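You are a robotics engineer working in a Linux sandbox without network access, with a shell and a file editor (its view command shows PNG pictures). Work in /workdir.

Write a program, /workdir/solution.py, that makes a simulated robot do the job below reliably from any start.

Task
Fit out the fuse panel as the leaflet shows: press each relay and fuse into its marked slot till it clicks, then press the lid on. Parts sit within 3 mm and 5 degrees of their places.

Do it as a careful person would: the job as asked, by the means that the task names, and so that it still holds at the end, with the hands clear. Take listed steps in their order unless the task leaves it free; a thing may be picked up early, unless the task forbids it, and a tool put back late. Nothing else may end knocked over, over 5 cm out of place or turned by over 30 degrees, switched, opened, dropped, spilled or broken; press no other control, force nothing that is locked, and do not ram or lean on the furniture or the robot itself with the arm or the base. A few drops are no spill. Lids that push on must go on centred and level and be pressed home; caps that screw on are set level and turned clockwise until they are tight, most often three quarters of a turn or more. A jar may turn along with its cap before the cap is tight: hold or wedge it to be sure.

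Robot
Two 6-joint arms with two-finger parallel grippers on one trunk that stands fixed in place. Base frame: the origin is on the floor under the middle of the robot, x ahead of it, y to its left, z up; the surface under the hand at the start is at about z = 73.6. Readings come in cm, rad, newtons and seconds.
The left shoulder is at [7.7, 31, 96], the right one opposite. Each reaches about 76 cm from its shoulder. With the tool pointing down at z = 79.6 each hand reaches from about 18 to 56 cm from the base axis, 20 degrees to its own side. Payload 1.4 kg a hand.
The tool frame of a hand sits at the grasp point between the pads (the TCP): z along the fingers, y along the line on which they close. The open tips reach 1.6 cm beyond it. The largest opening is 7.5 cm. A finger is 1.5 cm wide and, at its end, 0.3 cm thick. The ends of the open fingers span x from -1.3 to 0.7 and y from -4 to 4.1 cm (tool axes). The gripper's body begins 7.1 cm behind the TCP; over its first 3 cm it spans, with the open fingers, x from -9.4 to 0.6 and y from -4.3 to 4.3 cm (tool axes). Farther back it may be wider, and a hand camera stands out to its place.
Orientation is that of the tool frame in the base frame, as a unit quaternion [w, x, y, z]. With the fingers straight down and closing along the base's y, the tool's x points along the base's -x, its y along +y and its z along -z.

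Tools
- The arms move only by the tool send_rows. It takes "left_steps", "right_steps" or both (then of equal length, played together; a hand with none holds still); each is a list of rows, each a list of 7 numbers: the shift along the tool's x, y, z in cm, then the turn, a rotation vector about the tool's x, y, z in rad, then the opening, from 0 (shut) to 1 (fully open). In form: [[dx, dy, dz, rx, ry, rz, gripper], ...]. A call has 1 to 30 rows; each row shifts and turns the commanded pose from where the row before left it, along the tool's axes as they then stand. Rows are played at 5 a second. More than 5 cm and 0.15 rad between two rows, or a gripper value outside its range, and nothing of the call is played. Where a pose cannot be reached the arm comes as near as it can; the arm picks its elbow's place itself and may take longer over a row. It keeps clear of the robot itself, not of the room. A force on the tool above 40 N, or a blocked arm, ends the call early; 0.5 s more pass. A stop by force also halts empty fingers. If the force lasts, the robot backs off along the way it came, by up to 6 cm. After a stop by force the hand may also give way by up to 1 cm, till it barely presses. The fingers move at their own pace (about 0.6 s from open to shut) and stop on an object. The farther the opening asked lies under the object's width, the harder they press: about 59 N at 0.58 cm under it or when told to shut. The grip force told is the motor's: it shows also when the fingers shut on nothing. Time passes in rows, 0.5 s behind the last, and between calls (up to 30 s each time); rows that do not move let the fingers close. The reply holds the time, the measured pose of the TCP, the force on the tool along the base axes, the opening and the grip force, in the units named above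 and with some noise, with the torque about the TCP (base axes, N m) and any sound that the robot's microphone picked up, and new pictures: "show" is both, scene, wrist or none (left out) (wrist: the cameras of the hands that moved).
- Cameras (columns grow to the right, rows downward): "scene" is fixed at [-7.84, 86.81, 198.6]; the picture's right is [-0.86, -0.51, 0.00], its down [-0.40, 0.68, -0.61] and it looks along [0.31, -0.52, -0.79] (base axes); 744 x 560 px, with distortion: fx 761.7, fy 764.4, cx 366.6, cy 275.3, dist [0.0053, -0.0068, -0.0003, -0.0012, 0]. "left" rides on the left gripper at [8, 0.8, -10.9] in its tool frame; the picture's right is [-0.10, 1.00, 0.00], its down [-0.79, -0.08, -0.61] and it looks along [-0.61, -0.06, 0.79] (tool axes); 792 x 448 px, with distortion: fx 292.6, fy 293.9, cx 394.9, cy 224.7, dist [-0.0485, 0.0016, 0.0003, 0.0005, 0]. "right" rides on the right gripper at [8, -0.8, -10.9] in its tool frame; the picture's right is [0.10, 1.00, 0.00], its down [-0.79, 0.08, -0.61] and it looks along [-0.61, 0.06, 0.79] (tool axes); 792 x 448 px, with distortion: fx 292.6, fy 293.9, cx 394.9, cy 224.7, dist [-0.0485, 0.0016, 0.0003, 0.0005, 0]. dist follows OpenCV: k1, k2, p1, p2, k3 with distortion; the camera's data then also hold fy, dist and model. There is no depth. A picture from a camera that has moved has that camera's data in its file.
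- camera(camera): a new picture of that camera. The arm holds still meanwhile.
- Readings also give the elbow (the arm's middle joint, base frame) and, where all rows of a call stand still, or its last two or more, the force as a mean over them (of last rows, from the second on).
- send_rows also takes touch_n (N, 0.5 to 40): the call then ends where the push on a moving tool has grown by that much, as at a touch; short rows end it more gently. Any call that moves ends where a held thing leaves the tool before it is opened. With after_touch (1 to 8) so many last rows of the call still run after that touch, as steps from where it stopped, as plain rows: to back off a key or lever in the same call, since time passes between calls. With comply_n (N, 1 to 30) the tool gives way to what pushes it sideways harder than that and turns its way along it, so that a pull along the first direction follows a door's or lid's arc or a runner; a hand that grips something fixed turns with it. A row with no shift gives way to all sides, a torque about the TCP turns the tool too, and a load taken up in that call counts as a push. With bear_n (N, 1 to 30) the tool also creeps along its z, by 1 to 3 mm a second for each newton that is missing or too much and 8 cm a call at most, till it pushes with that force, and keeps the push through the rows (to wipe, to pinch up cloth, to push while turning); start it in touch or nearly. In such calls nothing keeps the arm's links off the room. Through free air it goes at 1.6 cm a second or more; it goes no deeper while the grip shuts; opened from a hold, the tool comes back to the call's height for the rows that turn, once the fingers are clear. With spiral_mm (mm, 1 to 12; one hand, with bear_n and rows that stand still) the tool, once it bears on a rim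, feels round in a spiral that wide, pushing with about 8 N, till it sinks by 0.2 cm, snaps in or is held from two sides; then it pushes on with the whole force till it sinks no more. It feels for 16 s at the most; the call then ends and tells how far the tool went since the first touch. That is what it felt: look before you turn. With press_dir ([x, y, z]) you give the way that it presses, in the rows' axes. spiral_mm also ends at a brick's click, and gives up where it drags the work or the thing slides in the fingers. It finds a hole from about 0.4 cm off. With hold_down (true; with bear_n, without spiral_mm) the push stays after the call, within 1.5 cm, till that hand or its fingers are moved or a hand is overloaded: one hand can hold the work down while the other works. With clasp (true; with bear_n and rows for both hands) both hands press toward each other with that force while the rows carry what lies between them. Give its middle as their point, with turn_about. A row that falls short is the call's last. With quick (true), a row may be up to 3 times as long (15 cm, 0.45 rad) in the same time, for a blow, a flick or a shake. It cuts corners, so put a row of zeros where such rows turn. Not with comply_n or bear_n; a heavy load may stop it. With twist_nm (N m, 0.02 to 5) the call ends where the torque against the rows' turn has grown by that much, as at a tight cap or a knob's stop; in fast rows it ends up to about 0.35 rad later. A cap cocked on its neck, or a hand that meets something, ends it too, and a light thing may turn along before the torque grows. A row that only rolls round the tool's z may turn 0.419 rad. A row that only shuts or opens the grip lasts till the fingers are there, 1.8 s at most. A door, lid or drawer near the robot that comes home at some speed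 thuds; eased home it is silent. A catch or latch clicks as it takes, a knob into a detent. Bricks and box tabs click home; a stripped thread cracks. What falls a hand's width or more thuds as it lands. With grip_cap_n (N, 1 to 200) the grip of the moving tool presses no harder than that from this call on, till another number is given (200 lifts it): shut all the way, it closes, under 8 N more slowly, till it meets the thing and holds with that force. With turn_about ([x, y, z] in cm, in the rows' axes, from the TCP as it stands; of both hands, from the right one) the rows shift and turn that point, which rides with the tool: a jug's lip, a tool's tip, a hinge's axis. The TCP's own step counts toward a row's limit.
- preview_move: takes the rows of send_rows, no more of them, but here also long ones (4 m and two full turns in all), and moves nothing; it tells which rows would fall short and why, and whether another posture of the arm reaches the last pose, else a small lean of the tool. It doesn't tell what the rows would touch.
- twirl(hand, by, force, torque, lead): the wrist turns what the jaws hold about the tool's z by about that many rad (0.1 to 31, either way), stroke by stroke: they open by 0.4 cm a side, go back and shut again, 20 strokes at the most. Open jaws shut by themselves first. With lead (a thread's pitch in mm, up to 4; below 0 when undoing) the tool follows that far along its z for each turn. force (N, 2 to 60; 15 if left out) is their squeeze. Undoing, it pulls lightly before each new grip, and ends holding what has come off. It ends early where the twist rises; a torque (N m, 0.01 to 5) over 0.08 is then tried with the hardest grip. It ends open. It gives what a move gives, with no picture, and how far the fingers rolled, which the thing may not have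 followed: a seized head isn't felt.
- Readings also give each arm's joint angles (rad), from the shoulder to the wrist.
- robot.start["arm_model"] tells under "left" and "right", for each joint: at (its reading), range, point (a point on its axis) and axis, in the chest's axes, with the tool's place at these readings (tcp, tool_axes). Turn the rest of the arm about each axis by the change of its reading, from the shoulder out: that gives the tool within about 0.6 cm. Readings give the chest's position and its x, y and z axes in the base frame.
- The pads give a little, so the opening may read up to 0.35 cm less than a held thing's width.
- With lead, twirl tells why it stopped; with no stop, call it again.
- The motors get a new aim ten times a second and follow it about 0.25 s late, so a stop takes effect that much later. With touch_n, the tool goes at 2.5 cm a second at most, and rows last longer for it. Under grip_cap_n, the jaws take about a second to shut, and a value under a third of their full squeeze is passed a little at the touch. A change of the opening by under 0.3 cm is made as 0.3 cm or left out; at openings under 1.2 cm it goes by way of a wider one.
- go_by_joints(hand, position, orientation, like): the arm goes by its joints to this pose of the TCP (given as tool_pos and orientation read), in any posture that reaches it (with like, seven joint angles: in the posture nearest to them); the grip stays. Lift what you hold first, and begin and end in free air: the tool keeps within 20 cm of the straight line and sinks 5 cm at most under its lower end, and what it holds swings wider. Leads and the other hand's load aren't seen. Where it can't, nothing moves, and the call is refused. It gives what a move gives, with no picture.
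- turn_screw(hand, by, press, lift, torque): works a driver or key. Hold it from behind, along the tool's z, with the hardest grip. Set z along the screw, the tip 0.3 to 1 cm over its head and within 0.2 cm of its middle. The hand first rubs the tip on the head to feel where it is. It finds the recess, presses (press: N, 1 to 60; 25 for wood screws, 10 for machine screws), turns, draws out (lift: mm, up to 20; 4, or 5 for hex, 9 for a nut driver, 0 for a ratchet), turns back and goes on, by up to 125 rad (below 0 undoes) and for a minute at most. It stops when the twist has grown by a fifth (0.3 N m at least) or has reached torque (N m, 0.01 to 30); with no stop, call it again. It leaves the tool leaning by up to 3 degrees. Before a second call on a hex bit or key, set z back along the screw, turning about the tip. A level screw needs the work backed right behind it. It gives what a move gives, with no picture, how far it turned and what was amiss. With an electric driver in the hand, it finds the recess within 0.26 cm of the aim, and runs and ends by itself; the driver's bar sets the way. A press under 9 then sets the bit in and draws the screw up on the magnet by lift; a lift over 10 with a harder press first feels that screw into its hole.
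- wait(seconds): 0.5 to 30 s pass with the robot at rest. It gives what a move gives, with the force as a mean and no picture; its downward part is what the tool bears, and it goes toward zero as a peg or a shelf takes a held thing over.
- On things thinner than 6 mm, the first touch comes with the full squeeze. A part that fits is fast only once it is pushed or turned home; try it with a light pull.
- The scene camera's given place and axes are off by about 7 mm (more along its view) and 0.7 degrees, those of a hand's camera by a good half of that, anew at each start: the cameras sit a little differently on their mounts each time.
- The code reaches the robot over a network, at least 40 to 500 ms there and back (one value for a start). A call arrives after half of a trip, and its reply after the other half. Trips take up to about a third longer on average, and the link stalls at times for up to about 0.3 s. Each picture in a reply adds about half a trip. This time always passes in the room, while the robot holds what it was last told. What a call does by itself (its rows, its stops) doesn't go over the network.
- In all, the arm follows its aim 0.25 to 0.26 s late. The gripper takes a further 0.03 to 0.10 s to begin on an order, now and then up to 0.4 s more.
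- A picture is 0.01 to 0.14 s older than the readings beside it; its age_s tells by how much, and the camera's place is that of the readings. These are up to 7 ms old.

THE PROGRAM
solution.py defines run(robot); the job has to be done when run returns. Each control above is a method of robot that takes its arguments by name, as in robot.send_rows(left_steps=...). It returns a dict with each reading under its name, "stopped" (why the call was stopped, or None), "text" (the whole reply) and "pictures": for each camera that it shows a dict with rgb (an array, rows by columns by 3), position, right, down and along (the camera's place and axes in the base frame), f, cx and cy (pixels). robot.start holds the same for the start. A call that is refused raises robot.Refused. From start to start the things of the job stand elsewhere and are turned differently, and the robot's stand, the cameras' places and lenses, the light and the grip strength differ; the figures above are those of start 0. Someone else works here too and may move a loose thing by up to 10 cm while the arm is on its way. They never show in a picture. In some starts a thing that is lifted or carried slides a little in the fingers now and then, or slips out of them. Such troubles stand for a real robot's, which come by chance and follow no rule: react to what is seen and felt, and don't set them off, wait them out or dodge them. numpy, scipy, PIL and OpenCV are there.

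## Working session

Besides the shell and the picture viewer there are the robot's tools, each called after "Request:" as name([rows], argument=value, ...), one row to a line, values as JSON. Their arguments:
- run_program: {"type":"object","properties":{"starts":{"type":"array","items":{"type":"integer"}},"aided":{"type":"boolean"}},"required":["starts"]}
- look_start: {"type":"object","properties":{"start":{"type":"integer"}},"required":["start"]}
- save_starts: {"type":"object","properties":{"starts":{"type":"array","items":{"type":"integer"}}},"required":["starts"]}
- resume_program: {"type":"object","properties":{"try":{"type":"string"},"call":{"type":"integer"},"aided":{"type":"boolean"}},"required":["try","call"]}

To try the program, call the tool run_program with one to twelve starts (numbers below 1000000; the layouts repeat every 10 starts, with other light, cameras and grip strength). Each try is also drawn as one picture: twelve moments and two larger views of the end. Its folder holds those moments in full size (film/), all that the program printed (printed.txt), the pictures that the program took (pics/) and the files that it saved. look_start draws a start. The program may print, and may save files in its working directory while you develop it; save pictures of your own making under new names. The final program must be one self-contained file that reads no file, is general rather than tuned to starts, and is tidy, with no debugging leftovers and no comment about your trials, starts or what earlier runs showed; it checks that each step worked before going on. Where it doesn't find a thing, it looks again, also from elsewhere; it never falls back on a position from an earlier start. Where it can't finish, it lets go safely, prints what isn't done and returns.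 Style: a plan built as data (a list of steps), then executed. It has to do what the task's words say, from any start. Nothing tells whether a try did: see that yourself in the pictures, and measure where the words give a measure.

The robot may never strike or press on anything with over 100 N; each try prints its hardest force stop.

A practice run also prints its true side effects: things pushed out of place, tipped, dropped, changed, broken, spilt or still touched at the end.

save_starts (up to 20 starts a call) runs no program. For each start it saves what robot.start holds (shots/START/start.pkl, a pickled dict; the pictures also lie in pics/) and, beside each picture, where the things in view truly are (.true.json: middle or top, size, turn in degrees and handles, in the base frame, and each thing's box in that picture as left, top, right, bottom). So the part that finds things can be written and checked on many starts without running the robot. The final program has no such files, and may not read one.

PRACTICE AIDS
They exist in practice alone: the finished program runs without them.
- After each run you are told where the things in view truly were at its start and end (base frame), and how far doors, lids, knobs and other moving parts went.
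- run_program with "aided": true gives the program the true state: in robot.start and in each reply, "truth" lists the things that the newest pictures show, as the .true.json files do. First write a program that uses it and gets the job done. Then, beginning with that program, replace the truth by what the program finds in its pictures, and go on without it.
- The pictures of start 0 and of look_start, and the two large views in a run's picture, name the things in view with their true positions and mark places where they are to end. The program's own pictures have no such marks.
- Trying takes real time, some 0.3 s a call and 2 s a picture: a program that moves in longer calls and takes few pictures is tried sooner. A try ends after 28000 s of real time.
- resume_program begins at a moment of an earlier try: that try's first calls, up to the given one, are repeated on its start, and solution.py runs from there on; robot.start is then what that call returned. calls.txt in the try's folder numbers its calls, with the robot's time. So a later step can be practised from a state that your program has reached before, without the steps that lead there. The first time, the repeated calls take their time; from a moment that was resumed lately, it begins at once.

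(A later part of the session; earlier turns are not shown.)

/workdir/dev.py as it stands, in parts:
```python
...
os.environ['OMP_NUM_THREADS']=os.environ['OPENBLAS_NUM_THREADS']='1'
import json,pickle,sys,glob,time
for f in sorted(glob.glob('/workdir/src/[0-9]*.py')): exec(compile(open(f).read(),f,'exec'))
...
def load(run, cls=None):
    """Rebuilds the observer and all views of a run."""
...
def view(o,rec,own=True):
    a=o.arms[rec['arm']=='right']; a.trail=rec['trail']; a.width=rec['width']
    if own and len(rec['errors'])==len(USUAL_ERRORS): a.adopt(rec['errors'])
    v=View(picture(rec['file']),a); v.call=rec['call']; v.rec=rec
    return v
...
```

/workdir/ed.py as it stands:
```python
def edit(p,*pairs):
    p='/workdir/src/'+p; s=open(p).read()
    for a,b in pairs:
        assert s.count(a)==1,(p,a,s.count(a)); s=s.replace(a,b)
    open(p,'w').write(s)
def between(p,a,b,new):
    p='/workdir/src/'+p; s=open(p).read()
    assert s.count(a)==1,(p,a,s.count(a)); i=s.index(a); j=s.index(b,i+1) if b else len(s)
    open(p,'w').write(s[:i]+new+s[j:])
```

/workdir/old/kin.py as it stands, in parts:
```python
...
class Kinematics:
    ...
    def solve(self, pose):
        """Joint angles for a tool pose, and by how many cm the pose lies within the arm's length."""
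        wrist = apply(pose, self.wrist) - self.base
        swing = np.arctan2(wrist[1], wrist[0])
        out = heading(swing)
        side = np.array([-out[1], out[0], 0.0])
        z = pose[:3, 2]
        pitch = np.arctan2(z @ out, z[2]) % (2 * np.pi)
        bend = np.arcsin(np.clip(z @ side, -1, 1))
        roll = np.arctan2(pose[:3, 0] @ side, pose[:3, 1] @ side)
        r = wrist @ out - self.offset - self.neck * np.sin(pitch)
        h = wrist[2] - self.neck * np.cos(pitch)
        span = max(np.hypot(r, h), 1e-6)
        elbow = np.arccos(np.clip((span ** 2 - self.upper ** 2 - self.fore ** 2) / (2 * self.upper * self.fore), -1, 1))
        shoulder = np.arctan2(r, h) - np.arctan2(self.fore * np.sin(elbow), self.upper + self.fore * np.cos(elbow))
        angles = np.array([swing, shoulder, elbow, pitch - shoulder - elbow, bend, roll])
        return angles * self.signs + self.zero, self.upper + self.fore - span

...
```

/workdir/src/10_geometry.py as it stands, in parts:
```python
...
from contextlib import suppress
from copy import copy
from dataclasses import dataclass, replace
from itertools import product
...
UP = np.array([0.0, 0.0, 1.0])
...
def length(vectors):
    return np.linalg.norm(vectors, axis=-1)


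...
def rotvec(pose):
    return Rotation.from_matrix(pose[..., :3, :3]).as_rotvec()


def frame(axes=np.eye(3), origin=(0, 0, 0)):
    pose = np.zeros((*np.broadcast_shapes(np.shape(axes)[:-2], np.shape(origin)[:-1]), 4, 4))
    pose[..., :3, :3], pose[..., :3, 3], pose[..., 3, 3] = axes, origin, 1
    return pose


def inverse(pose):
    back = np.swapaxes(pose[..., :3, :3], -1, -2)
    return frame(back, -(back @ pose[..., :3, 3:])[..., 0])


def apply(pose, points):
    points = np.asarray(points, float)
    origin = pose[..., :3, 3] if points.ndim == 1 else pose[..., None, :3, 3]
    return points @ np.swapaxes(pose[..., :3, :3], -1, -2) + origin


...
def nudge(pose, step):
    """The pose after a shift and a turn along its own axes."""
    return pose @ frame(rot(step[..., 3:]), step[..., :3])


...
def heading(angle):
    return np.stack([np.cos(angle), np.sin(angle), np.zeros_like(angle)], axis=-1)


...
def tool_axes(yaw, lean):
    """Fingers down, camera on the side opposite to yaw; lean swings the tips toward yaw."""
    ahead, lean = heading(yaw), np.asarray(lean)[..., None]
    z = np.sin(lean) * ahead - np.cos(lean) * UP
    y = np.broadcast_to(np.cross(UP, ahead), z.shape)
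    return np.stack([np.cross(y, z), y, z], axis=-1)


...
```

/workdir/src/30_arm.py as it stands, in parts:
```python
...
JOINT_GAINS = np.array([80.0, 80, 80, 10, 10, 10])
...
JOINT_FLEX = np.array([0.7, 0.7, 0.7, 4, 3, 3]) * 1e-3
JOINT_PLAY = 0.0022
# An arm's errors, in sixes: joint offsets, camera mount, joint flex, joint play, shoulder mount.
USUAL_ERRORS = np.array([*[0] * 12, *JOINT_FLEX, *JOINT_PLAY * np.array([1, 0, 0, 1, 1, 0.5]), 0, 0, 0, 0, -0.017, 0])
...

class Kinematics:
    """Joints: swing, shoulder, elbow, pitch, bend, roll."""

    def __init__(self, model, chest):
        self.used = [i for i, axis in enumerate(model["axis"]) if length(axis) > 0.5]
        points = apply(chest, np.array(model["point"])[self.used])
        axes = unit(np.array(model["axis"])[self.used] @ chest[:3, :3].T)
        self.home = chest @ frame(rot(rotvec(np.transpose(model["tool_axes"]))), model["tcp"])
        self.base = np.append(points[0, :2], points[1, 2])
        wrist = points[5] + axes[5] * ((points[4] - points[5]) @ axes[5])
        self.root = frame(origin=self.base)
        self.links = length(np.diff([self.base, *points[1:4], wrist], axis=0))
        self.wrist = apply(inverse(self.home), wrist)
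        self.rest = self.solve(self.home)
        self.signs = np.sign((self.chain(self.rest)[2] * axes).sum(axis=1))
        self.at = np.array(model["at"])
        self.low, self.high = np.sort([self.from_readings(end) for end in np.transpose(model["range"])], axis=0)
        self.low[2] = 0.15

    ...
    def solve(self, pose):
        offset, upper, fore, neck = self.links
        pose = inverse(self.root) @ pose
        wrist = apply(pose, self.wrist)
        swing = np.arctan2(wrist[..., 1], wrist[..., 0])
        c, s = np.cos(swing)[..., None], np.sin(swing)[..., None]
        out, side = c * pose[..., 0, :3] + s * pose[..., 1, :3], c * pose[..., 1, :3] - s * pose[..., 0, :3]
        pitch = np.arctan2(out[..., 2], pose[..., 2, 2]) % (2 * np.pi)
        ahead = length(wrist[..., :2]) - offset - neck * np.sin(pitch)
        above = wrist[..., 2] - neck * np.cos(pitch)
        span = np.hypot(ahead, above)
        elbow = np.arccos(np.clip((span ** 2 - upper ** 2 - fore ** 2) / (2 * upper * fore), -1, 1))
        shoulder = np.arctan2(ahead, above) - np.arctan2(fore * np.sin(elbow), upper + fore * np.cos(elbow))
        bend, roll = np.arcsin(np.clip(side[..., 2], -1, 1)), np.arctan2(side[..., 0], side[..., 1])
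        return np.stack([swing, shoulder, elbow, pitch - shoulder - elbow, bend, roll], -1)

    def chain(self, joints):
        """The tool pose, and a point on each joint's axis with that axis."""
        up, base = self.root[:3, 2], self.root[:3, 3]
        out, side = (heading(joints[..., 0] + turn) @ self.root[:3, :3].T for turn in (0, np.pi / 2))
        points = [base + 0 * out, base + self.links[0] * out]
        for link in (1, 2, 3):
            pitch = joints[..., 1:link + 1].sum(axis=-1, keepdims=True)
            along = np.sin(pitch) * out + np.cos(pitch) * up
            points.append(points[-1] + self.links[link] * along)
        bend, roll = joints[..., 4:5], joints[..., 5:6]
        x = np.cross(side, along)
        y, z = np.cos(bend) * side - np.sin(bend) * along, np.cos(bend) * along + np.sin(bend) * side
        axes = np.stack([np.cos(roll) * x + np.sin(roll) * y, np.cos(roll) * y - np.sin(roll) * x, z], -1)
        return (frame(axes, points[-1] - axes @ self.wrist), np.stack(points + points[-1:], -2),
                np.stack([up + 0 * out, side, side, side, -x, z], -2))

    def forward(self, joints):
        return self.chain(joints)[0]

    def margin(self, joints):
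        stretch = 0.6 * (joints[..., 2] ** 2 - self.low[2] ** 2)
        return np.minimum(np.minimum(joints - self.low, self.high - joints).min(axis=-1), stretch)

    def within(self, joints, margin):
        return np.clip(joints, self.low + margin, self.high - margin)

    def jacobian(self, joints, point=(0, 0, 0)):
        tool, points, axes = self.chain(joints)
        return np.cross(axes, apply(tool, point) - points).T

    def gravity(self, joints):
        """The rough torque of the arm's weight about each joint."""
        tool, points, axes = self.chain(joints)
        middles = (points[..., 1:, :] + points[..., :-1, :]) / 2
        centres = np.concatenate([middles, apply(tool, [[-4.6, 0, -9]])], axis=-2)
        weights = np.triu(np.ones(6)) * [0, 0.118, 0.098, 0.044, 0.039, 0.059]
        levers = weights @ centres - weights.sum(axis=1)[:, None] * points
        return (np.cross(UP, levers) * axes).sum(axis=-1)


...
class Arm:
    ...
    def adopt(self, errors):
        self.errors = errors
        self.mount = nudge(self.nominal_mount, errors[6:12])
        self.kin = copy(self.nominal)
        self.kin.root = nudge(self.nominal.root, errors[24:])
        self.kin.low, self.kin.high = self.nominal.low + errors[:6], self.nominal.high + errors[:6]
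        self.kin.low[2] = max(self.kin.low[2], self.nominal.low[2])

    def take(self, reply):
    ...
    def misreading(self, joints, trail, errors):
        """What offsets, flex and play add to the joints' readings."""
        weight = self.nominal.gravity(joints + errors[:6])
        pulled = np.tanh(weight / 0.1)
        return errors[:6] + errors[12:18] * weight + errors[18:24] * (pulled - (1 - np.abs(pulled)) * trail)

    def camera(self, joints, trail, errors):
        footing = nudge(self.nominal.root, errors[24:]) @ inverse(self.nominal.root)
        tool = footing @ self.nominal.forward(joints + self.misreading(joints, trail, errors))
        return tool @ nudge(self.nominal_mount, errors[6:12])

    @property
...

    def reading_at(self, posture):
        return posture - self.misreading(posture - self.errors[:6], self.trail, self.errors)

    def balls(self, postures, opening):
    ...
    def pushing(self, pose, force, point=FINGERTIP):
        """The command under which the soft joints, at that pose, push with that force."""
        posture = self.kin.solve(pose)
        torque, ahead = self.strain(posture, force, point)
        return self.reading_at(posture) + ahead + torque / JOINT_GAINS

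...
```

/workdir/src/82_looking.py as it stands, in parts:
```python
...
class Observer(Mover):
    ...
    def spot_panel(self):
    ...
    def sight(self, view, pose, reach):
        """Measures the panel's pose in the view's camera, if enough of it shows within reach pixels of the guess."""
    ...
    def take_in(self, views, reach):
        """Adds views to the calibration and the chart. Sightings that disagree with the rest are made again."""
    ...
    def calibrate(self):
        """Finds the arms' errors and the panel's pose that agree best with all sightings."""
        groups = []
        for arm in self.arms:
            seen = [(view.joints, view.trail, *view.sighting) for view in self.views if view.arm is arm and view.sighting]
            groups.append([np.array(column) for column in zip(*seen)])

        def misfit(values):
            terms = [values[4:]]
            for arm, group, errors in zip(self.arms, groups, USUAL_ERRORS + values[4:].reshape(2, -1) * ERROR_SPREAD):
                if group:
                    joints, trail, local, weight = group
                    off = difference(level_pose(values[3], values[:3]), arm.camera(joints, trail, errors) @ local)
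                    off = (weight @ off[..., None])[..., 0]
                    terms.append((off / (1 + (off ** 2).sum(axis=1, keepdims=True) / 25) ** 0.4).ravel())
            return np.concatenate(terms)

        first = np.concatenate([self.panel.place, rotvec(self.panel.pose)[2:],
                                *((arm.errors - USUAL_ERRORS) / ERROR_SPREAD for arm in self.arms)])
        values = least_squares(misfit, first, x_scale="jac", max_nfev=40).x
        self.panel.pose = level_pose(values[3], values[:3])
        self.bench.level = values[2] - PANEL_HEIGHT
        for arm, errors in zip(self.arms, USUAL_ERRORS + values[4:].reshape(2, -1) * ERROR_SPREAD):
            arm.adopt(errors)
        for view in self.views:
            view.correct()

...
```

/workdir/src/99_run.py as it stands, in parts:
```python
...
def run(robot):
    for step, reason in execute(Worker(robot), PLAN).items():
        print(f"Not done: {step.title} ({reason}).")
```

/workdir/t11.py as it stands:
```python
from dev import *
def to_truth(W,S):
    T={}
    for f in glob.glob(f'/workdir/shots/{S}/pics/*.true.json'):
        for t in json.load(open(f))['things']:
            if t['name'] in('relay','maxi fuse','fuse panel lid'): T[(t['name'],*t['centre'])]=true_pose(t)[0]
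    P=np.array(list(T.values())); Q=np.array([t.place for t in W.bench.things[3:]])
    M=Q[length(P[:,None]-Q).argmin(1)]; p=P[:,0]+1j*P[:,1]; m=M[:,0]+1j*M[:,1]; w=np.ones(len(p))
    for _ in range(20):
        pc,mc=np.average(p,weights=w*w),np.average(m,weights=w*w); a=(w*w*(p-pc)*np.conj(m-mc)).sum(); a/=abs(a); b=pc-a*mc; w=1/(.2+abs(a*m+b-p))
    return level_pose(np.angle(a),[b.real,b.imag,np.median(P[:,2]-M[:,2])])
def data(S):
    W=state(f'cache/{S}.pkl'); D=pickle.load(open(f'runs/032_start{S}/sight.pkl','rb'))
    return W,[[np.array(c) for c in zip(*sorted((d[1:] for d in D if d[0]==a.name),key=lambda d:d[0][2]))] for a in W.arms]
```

```bash
cd /workdir; grep -n "nominal\|\.margin(\|\.within(\|\.root\|copy(" src/*.py dev.py synth.py | grep -v "^src/30_arm" | cut -c1-170; cat src/40_views.py | sed -n 1,45p
```

```text
src/40_views.py:35:        self.joints = arm.nominal.solve(camera_pose(picture) @ inverse(arm.nominal_mount))
src/80_moving.py:20:        return arm.kin.within(arm.kin.solve(frame(tool_axes(swing, 0.0), place)), 0.12)
src/80_moving.py:55:            inner = [kin.within(posture, 0.12) for posture in (first, middle, last)]
src/82_looking.py:28:                if arm.kin.margin(posture) > 0.05 and abs(yaw - posture[0]) < 1.3:
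src/82_looking.py:105:        postures = postures[arm.kin.margin(postures) > 0.16]
src/86_planning.py:68:            margins = arm.kin.margin(postures).min(axis=1)
src/90_handling.py:34:        goal = poses[np.argmax(arm.kin.margin(arm.kin.solve(poses)) > 0.01)]
src/94_fitting.py:18:        clear = view.clear.copy()
src/zz_dev.py:47:    v.rec = dict(call=v.call, arm=arm.name, trail=v.trail, width=v.width, errors=arm.errors.copy(), load=arm.load and arm.load.kind, hold=arm.hold, snaps
src/zz_dev.py:102:                for a in W.arms: a.joints = a.command = a.nominal.rest; a.take(robot.start); a.opening = FULL_OPENING
dev.py:27:                j=json.load(open(f[:-4]+'.json')); return rec['arm'] in f and length((camera_pose(j)@inverse(o.arms[rec['arm']=='right'].nominal_mount))[:3,3]-p
dev.py:69:    w=copy(v); A=np.array([[sc,0,size/2-sc*c[0]],[0,sc,size/2-sc*c[1]],[0,0,1]]); w.lens=A@v.lens; w.rgb=cv2.warpAffine(v.rgb,A[:2],(size,size),flags=cv2.INTER_
# ---------------------------------------------------------------- pictures


def camera_pose(picture):
    axes = np.column_stack([picture["right"], picture["down"], picture["along"]])
    return frame(rot(rotvec(axes)), picture["position"])


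def hues(rgb):
    """How green and how warm colours are, whatever their brightness."""
    red, green, blue = np.moveaxis(np.asarray(rgb, np.float32), -1, 0)
    bright = np.maximum(np.maximum(red, green), blue) + 8
    return (green - (red + blue) / 2) / bright, (red - blue) / bright


def benchness(rgb):
    green, warm = hues(blur(rgb, 0.8))
    return np.clip(np.minimum(np.minimum(green - 0.06, 0.44 - green), 0.26 - np.abs(warm)) / 0.05, 0, 1)


class View:
    """A hand camera's picture, freed of lens distortion and colour cast, with the gripper masked out."""

    def __init__(self, picture, arm):
        raw = np.ascontiguousarray(picture["rgb"], np.uint8)
        self.size = raw.shape[1::-1]
        self.lens = np.array([[picture["f"], 0, picture["cx"]],
                              [0, picture.get("fy", picture["f"]), picture["cy"]], [0, 0, 1]], float)
        distortion = np.array(picture.get("dist", np.zeros(5)), float)
        maps = cv2.initUndistortRectifyMap(self.lens, distortion, None, self.lens, self.size, cv2.CV_32FC1)
        self.rgb = self.balanced(cv2.remap(raw, *maps, cv2.INTER_CUBIC, borderMode=cv2.BORDER_REPLICATE))
        coarse = self.rgb[::4, ::4]
        self.brightness = np.median(np.append(coarse[benchness(coarse) > 0.9, 1], 85))
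        self.arm, self.trail, self.width = arm, arm.trail, arm.width
        self.joints = arm.nominal.solve(camera_pose(picture) @ inverse(arm.nominal_mount))
        self.sighting = None
        self.correct()

    def correct(self):
        """Takes over what is known by now of the arm's errors."""
        self.pose = self.arm.camera(self.joints, self.trail, self.arm.errors)
        self.tool = self.pose @ inverse(self.arm.mount)
        rail = max(4.6, self.width / 2 + 2.6)
        body = np.vstack([grid([-9.4, 0.6], [-5, 5], [-10, -7]), grid([0.6], [-rail, rail], [-6.4, -7])])
        self.clear = np.ones(self.size[::-1], np.uint8)
```

```bash
cd /workdir && cat > /tmp/a.py <<'EOF'
from ed import *
between('30_arm.py',"# An arm's errors",'class Kinematics','''MOST_CORRECTION = 0.14
# An arm's errors, in sixes: joint offsets, camera mount, joint flex, joint play, and the shift and turn of the
# whole arm by which the robot makes up for them.
USUAL_ERRORS = np.array([*[0] * 12, *JOINT_FLEX, *JOINT_PLAY * np.array([1, 0, 0, 1, 1, 0.5]), 0, 0, 0, 0, -0.017, 0])
ERROR_SPREAD = np.append(np.repeat([0.015, 0.04, 0.4, 0.006, 0.001, 0.002, 0.001], [3, 3, 3, 3, 3, 3, 6]),
                         [1.2, 0.5, 0.3, 0.004, 0.008, 0.012])


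''')
edit('30_arm.py',
('        self.root = frame(origin=self.base)\n',''),
('''        pose = inverse(self.root) @ pose
        wrist = apply(pose, self.wrist)
''','''        wrist = apply(pose, self.wrist) - self.base
'''),
('''        up, base = self.root[:3, 2], self.root[:3, 3]
        out, side = (heading(joints[..., 0] + turn) @ self.root[:3, :3].T for turn in (0, np.pi / 2))
        points = [base + 0 * out, base + self.links[0] * out]
''','''        out, side = heading(joints[..., 0]), heading(joints[..., 0] + np.pi / 2)
        points = [self.base + 0 * out, self.base + self.links[0] * out]
'''),
('np.cos(pitch) * up','np.cos(pitch) * UP'),('[up + 0 * out,','[UP + 0 * out,'),
('''    def margin(self, joints):
        stretch = 0.6 * (joints[..., 2] ** 2 - self.low[2] ** 2)
        return np.minimum(np.minimum(joints - self.low, self.high - joints).min(axis=-1), stretch)

''',''),
('''    def gravity(self, joints):''','''    def turns_for(self, joints, step):
        """The joint turns that do what a small step of the whole arm would; they are cut short near a straight elbow."""
        _, points, axes = self.chain(joints)
        turns = step @ np.linalg.inv(np.concatenate([np.cross(axes, self.base - points), axes], axis=-1) + 1e-6 * np.eye(6))
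        return turns / np.maximum(np.abs(turns).max(axis=-1, keepdims=True) / MOST_CORRECTION, 1)

    def gravity(self, joints):'''),
('''        self.kin = copy(self.nominal)
        self.kin.root = nudge(self.nominal.root, errors[24:])
        self.kin.low, self.kin.high = self.nominal.low + errors[:6], self.nominal.high + errors[:6]
        self.kin.low[2] = max(self.kin.low[2], self.nominal.low[2])
''',''),
('"""What offsets, flex and play add to the joints\' readings."""','"""What those errors add to the joints\' readings."""'),
('''        return errors[:6] + errors[12:18] * weight + errors[18:24] * (pulled - (1 - np.abs(pulled)) * trail)
''','''        play = errors[18:24] * (pulled - (1 - np.abs(pulled)) * trail)
        return errors[:6] + errors[12:18] * weight + play + self.kin.turns_for(joints, errors[24:])
'''),
('''        footing = nudge(self.nominal.root, errors[24:]) @ inverse(self.nominal.root)
        tool = footing @ self.nominal.forward(joints + self.misreading(joints, trail, errors))
        return tool @ nudge(self.nominal_mount, errors[6:12])
''','''        return self.kin.forward(joints + self.misreading(joints, trail, errors)) @ nudge(self.nominal_mount, errors[6:12])
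'''),
('''    def reading_at(self, posture):
        return posture - self.misreading(posture - self.errors[:6], self.trail, self.errors)
''','''    def reading_at(self, posture, rounds=8):
        joints = posture - self.errors[:6]
        for _ in range(rounds):
            joints = posture - self.misreading(joints, self.trail, self.errors)
        return joints

    def margin(self, postures):
        """How far the joints are from their ends, and the arm from its full stretch, both truly and as read."""
        joints, bent = postures.copy(), postures[..., 2] > self.kin.low[2]
        joints[bent] = self.reading_at(postures[bent], 2)
        stretch = 0.6 * (np.minimum(joints, postures)[..., 2] ** 2 - self.kin.low[2] ** 2)
        return np.minimum(np.minimum(joints - self.kin.low, self.kin.high - joints).min(axis=-1), stretch)
'''),
('return self.reading_at(posture) + ahead + torque / JOINT_GAINS','return self.reading_at(posture + ahead + torque / JOINT_GAINS)'))
import re,glob
for f in glob.glob('/workdir/src/*.py'):
    s=open(f).read(); t=re.sub(r'\.nominal\b(?!_)','.kin',s).replace('arm.kin.margin(','arm.margin(')
    if t!=s: open(f,'w').write(t)
edit('10_geometry.py',('from copy import copy\n',''))
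edit('80_moving.py',('place)), 0.12)','place)), 0.16)'),('kin.within(posture, 0.12)','kin.within(posture, 0.16)'))
edit('82_looking.py',('arm.margin(postures) > 0.16','arm.margin(postures) > 0.07'),
('''        """Finds the arms' errors and the panel's pose that agree best with all sightings."""''','''        """Finds the arms' errors and the panel's pose that agree best with all sightings.

        A hand that points down in front of its shoulder is about where it is read.
        """'''),
('''                if group:
                    joints''','''                plain = arm.kin.solve(frame(tool_axes(0.0, 0.0), arm.kin.base * [1, 0.8, 1] + [30, 0, -13]))
                terms.append(arm.kin.jacobian(plain) @ arm.misreading(plain, 0, errors) / 0.25)
                if group:
                    joints'''))
EOF
python3 - < /tmp/a.py; sed -i 's/^import json,pickle,sys,glob,time/import json,pickle,sys,glob,time\nfrom copy import copy/' dev.py
cat > t13.py <<'EOF'
"""calibrate on a run's survey, test on run 032's sightings"""
from t11 import *
from multiprocessing import Pool
np.set_printoptions(precision=3)
def f(run):
    S=int(run.split('start')[1]); n=int(glob.glob(f'runs/{run}/state4_*.pkl')[0].split('_')[-1][:-4])
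    o=load(run); o.views=[view(o,r,False) for r in o.d['views'] if r['call']<=n]
    V=o.views; o.views=V[:8]; o.spot_panel(); o.take_in([],70); o.take_in(V[8:17],40); t=time.time(); o.take_in(V[17:],40)
    out=f'{run} {o.panel.place} {rotvec(o.panel.pose)[2]:.3f} {time.time()-t:.0f}s\n'
    D=pickle.load(open(f'runs/032_start{S}/sight.pkl','rb'))
    for a in o.arms:
        q,tr,loc,w=[np.array(c) for c in zip(*(d[1:] for d in D if d[0]==a.name))]
        off=(a.camera(q,tr,a.errors)@loc-o.panel.pose)[:,:3,3]; s=q[:,2]<.6
        back=a.reading_at(q+a.misreading(q,a.trail,a.errors)); err=length((a.camera(back,a.trail,a.errors)-a.camera(q,a.trail,a.errors))[:,:3,3])
        out+=f'   {a.name} straight mean {off[s].mean(0)} max {np.abs(off[s]).max(0)} rest rms {np.sqrt((off[~s]**2).mean(0))} B {a.errors[24:]} inv {err.max():.3f}\n'
    return out
with Pool(2) as p: print(''.join(p.map(f,['030_start12','030_start8','030_start57','028_start15'])))
EOF
python3 t13.py
```

```text
030_start12 [66.338  2.596 79.183] 0.032 7s
   left straight mean [-0.076  0.045  0.007] max [0.114 0.135 0.048] rest rms [0.05  0.046 0.059] B [-1.787  0.01   0.162  0.004 -0.021 -0.011] inv 0.000
   right straight mean [-0.39   0.163 -0.26 ] max [0.542 0.444 0.343] rest rms [0.055 0.041 0.056] B [ 1.351  0.111 -0.082  0.003 -0.02   0.004] inv 0.000
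030_start8 [67.062 -1.666 78.649] -0.038 8s
   left straight mean [-0.075  0.005 -0.065] max [0.392 0.225 0.539] rest rms [0.072 0.078 0.036] B [ 0.033  0.548 -0.156  0.    -0.028  0.004] inv 0.000
   right straight mean [-0.041  0.014  0.03 ] max [0.18  0.152 0.237] rest rms [0.039 0.048 0.053] B [ 0.104 -0.614 -0.006 -0.006 -0.009 -0.003] inv 0.002
030_start57 [66.858  1.537 78.932] 0.157 7s
   left straight mean [-0.048  0.012 -0.038] max [0.098 0.097 0.145] rest rms [0.056 0.053 0.063] B [ 0.393  0.033 -0.227  0.002 -0.018  0.002] inv 0.001
   right straight mean [-0.023  0.058 -0.073] max [0.159 0.417 0.487] rest rms [0.036 0.047 0.039] B [-0.701 -0.083  0.068 -0.004 -0.026  0.001] inv 0.000
028_start15 [55.487 11.152 78.55 ] -0.026 7s
   left straight mean [-0.114 -0.423 -0.03 ] max [0.398 1.119 0.261] rest rms [0.055 0.046 0.062] B [-1.081  0.478 -0.02   0.002 -0.023  0.003] inv 0.000
   right straight mean [-0.021 -0.004 -0.062] max [0.127 0.06  0.126] rest rms [0.043 0.048 0.062] B [-0.276  0.16   0.028 -0.    -0.01  -0.001] inv 0.000
```

```bash
cd /workdir && ls && wc -l src/* && ls runs | tail -15
```

```text
brief.py
build.py
cache
calls.py
dev.py
drags.py
ed.py
ex20.py
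ex30.py
ex7.py
ex8.py
ex9.py
fits.py
lg.sh
miss.py
mont.py
old
pairs.py
pale.py
pics
plan_view.py
reach.py
restock.py
runs
shots
show.py
solution.py
src
start0
stock.py
synth.py
t1.py
t10.py
t11.py
t12.py
t13.py
t2.py
t3.py
t4.py
t5.py
t6.py
t8.py
t9.py
touch.py
tr.py
v
why.py
   117 src/10_geometry.py
    76 src/20_things.py
   274 src/30_arm.py
    74 src/40_views.py
   153 src/50_panel.py
   135 src/60_bench.py
   156 src/70_spotting.py
    86 src/80_moving.py
   191 src/82_looking.py
   147 src/84_finding.py
   266 src/86_planning.py
   151 src/90_handling.py
   115 src/94_fitting.py
   201 src/99_run.py
   120 src/zz_dev.py
  2262 total
029_start8
029_start80
030_start1
030_start12
030_start16
030_start28
030_start57
030_start79
030_start8
030_start80
031_start12
032_start12
032_start15
032_start57
032_start8
```

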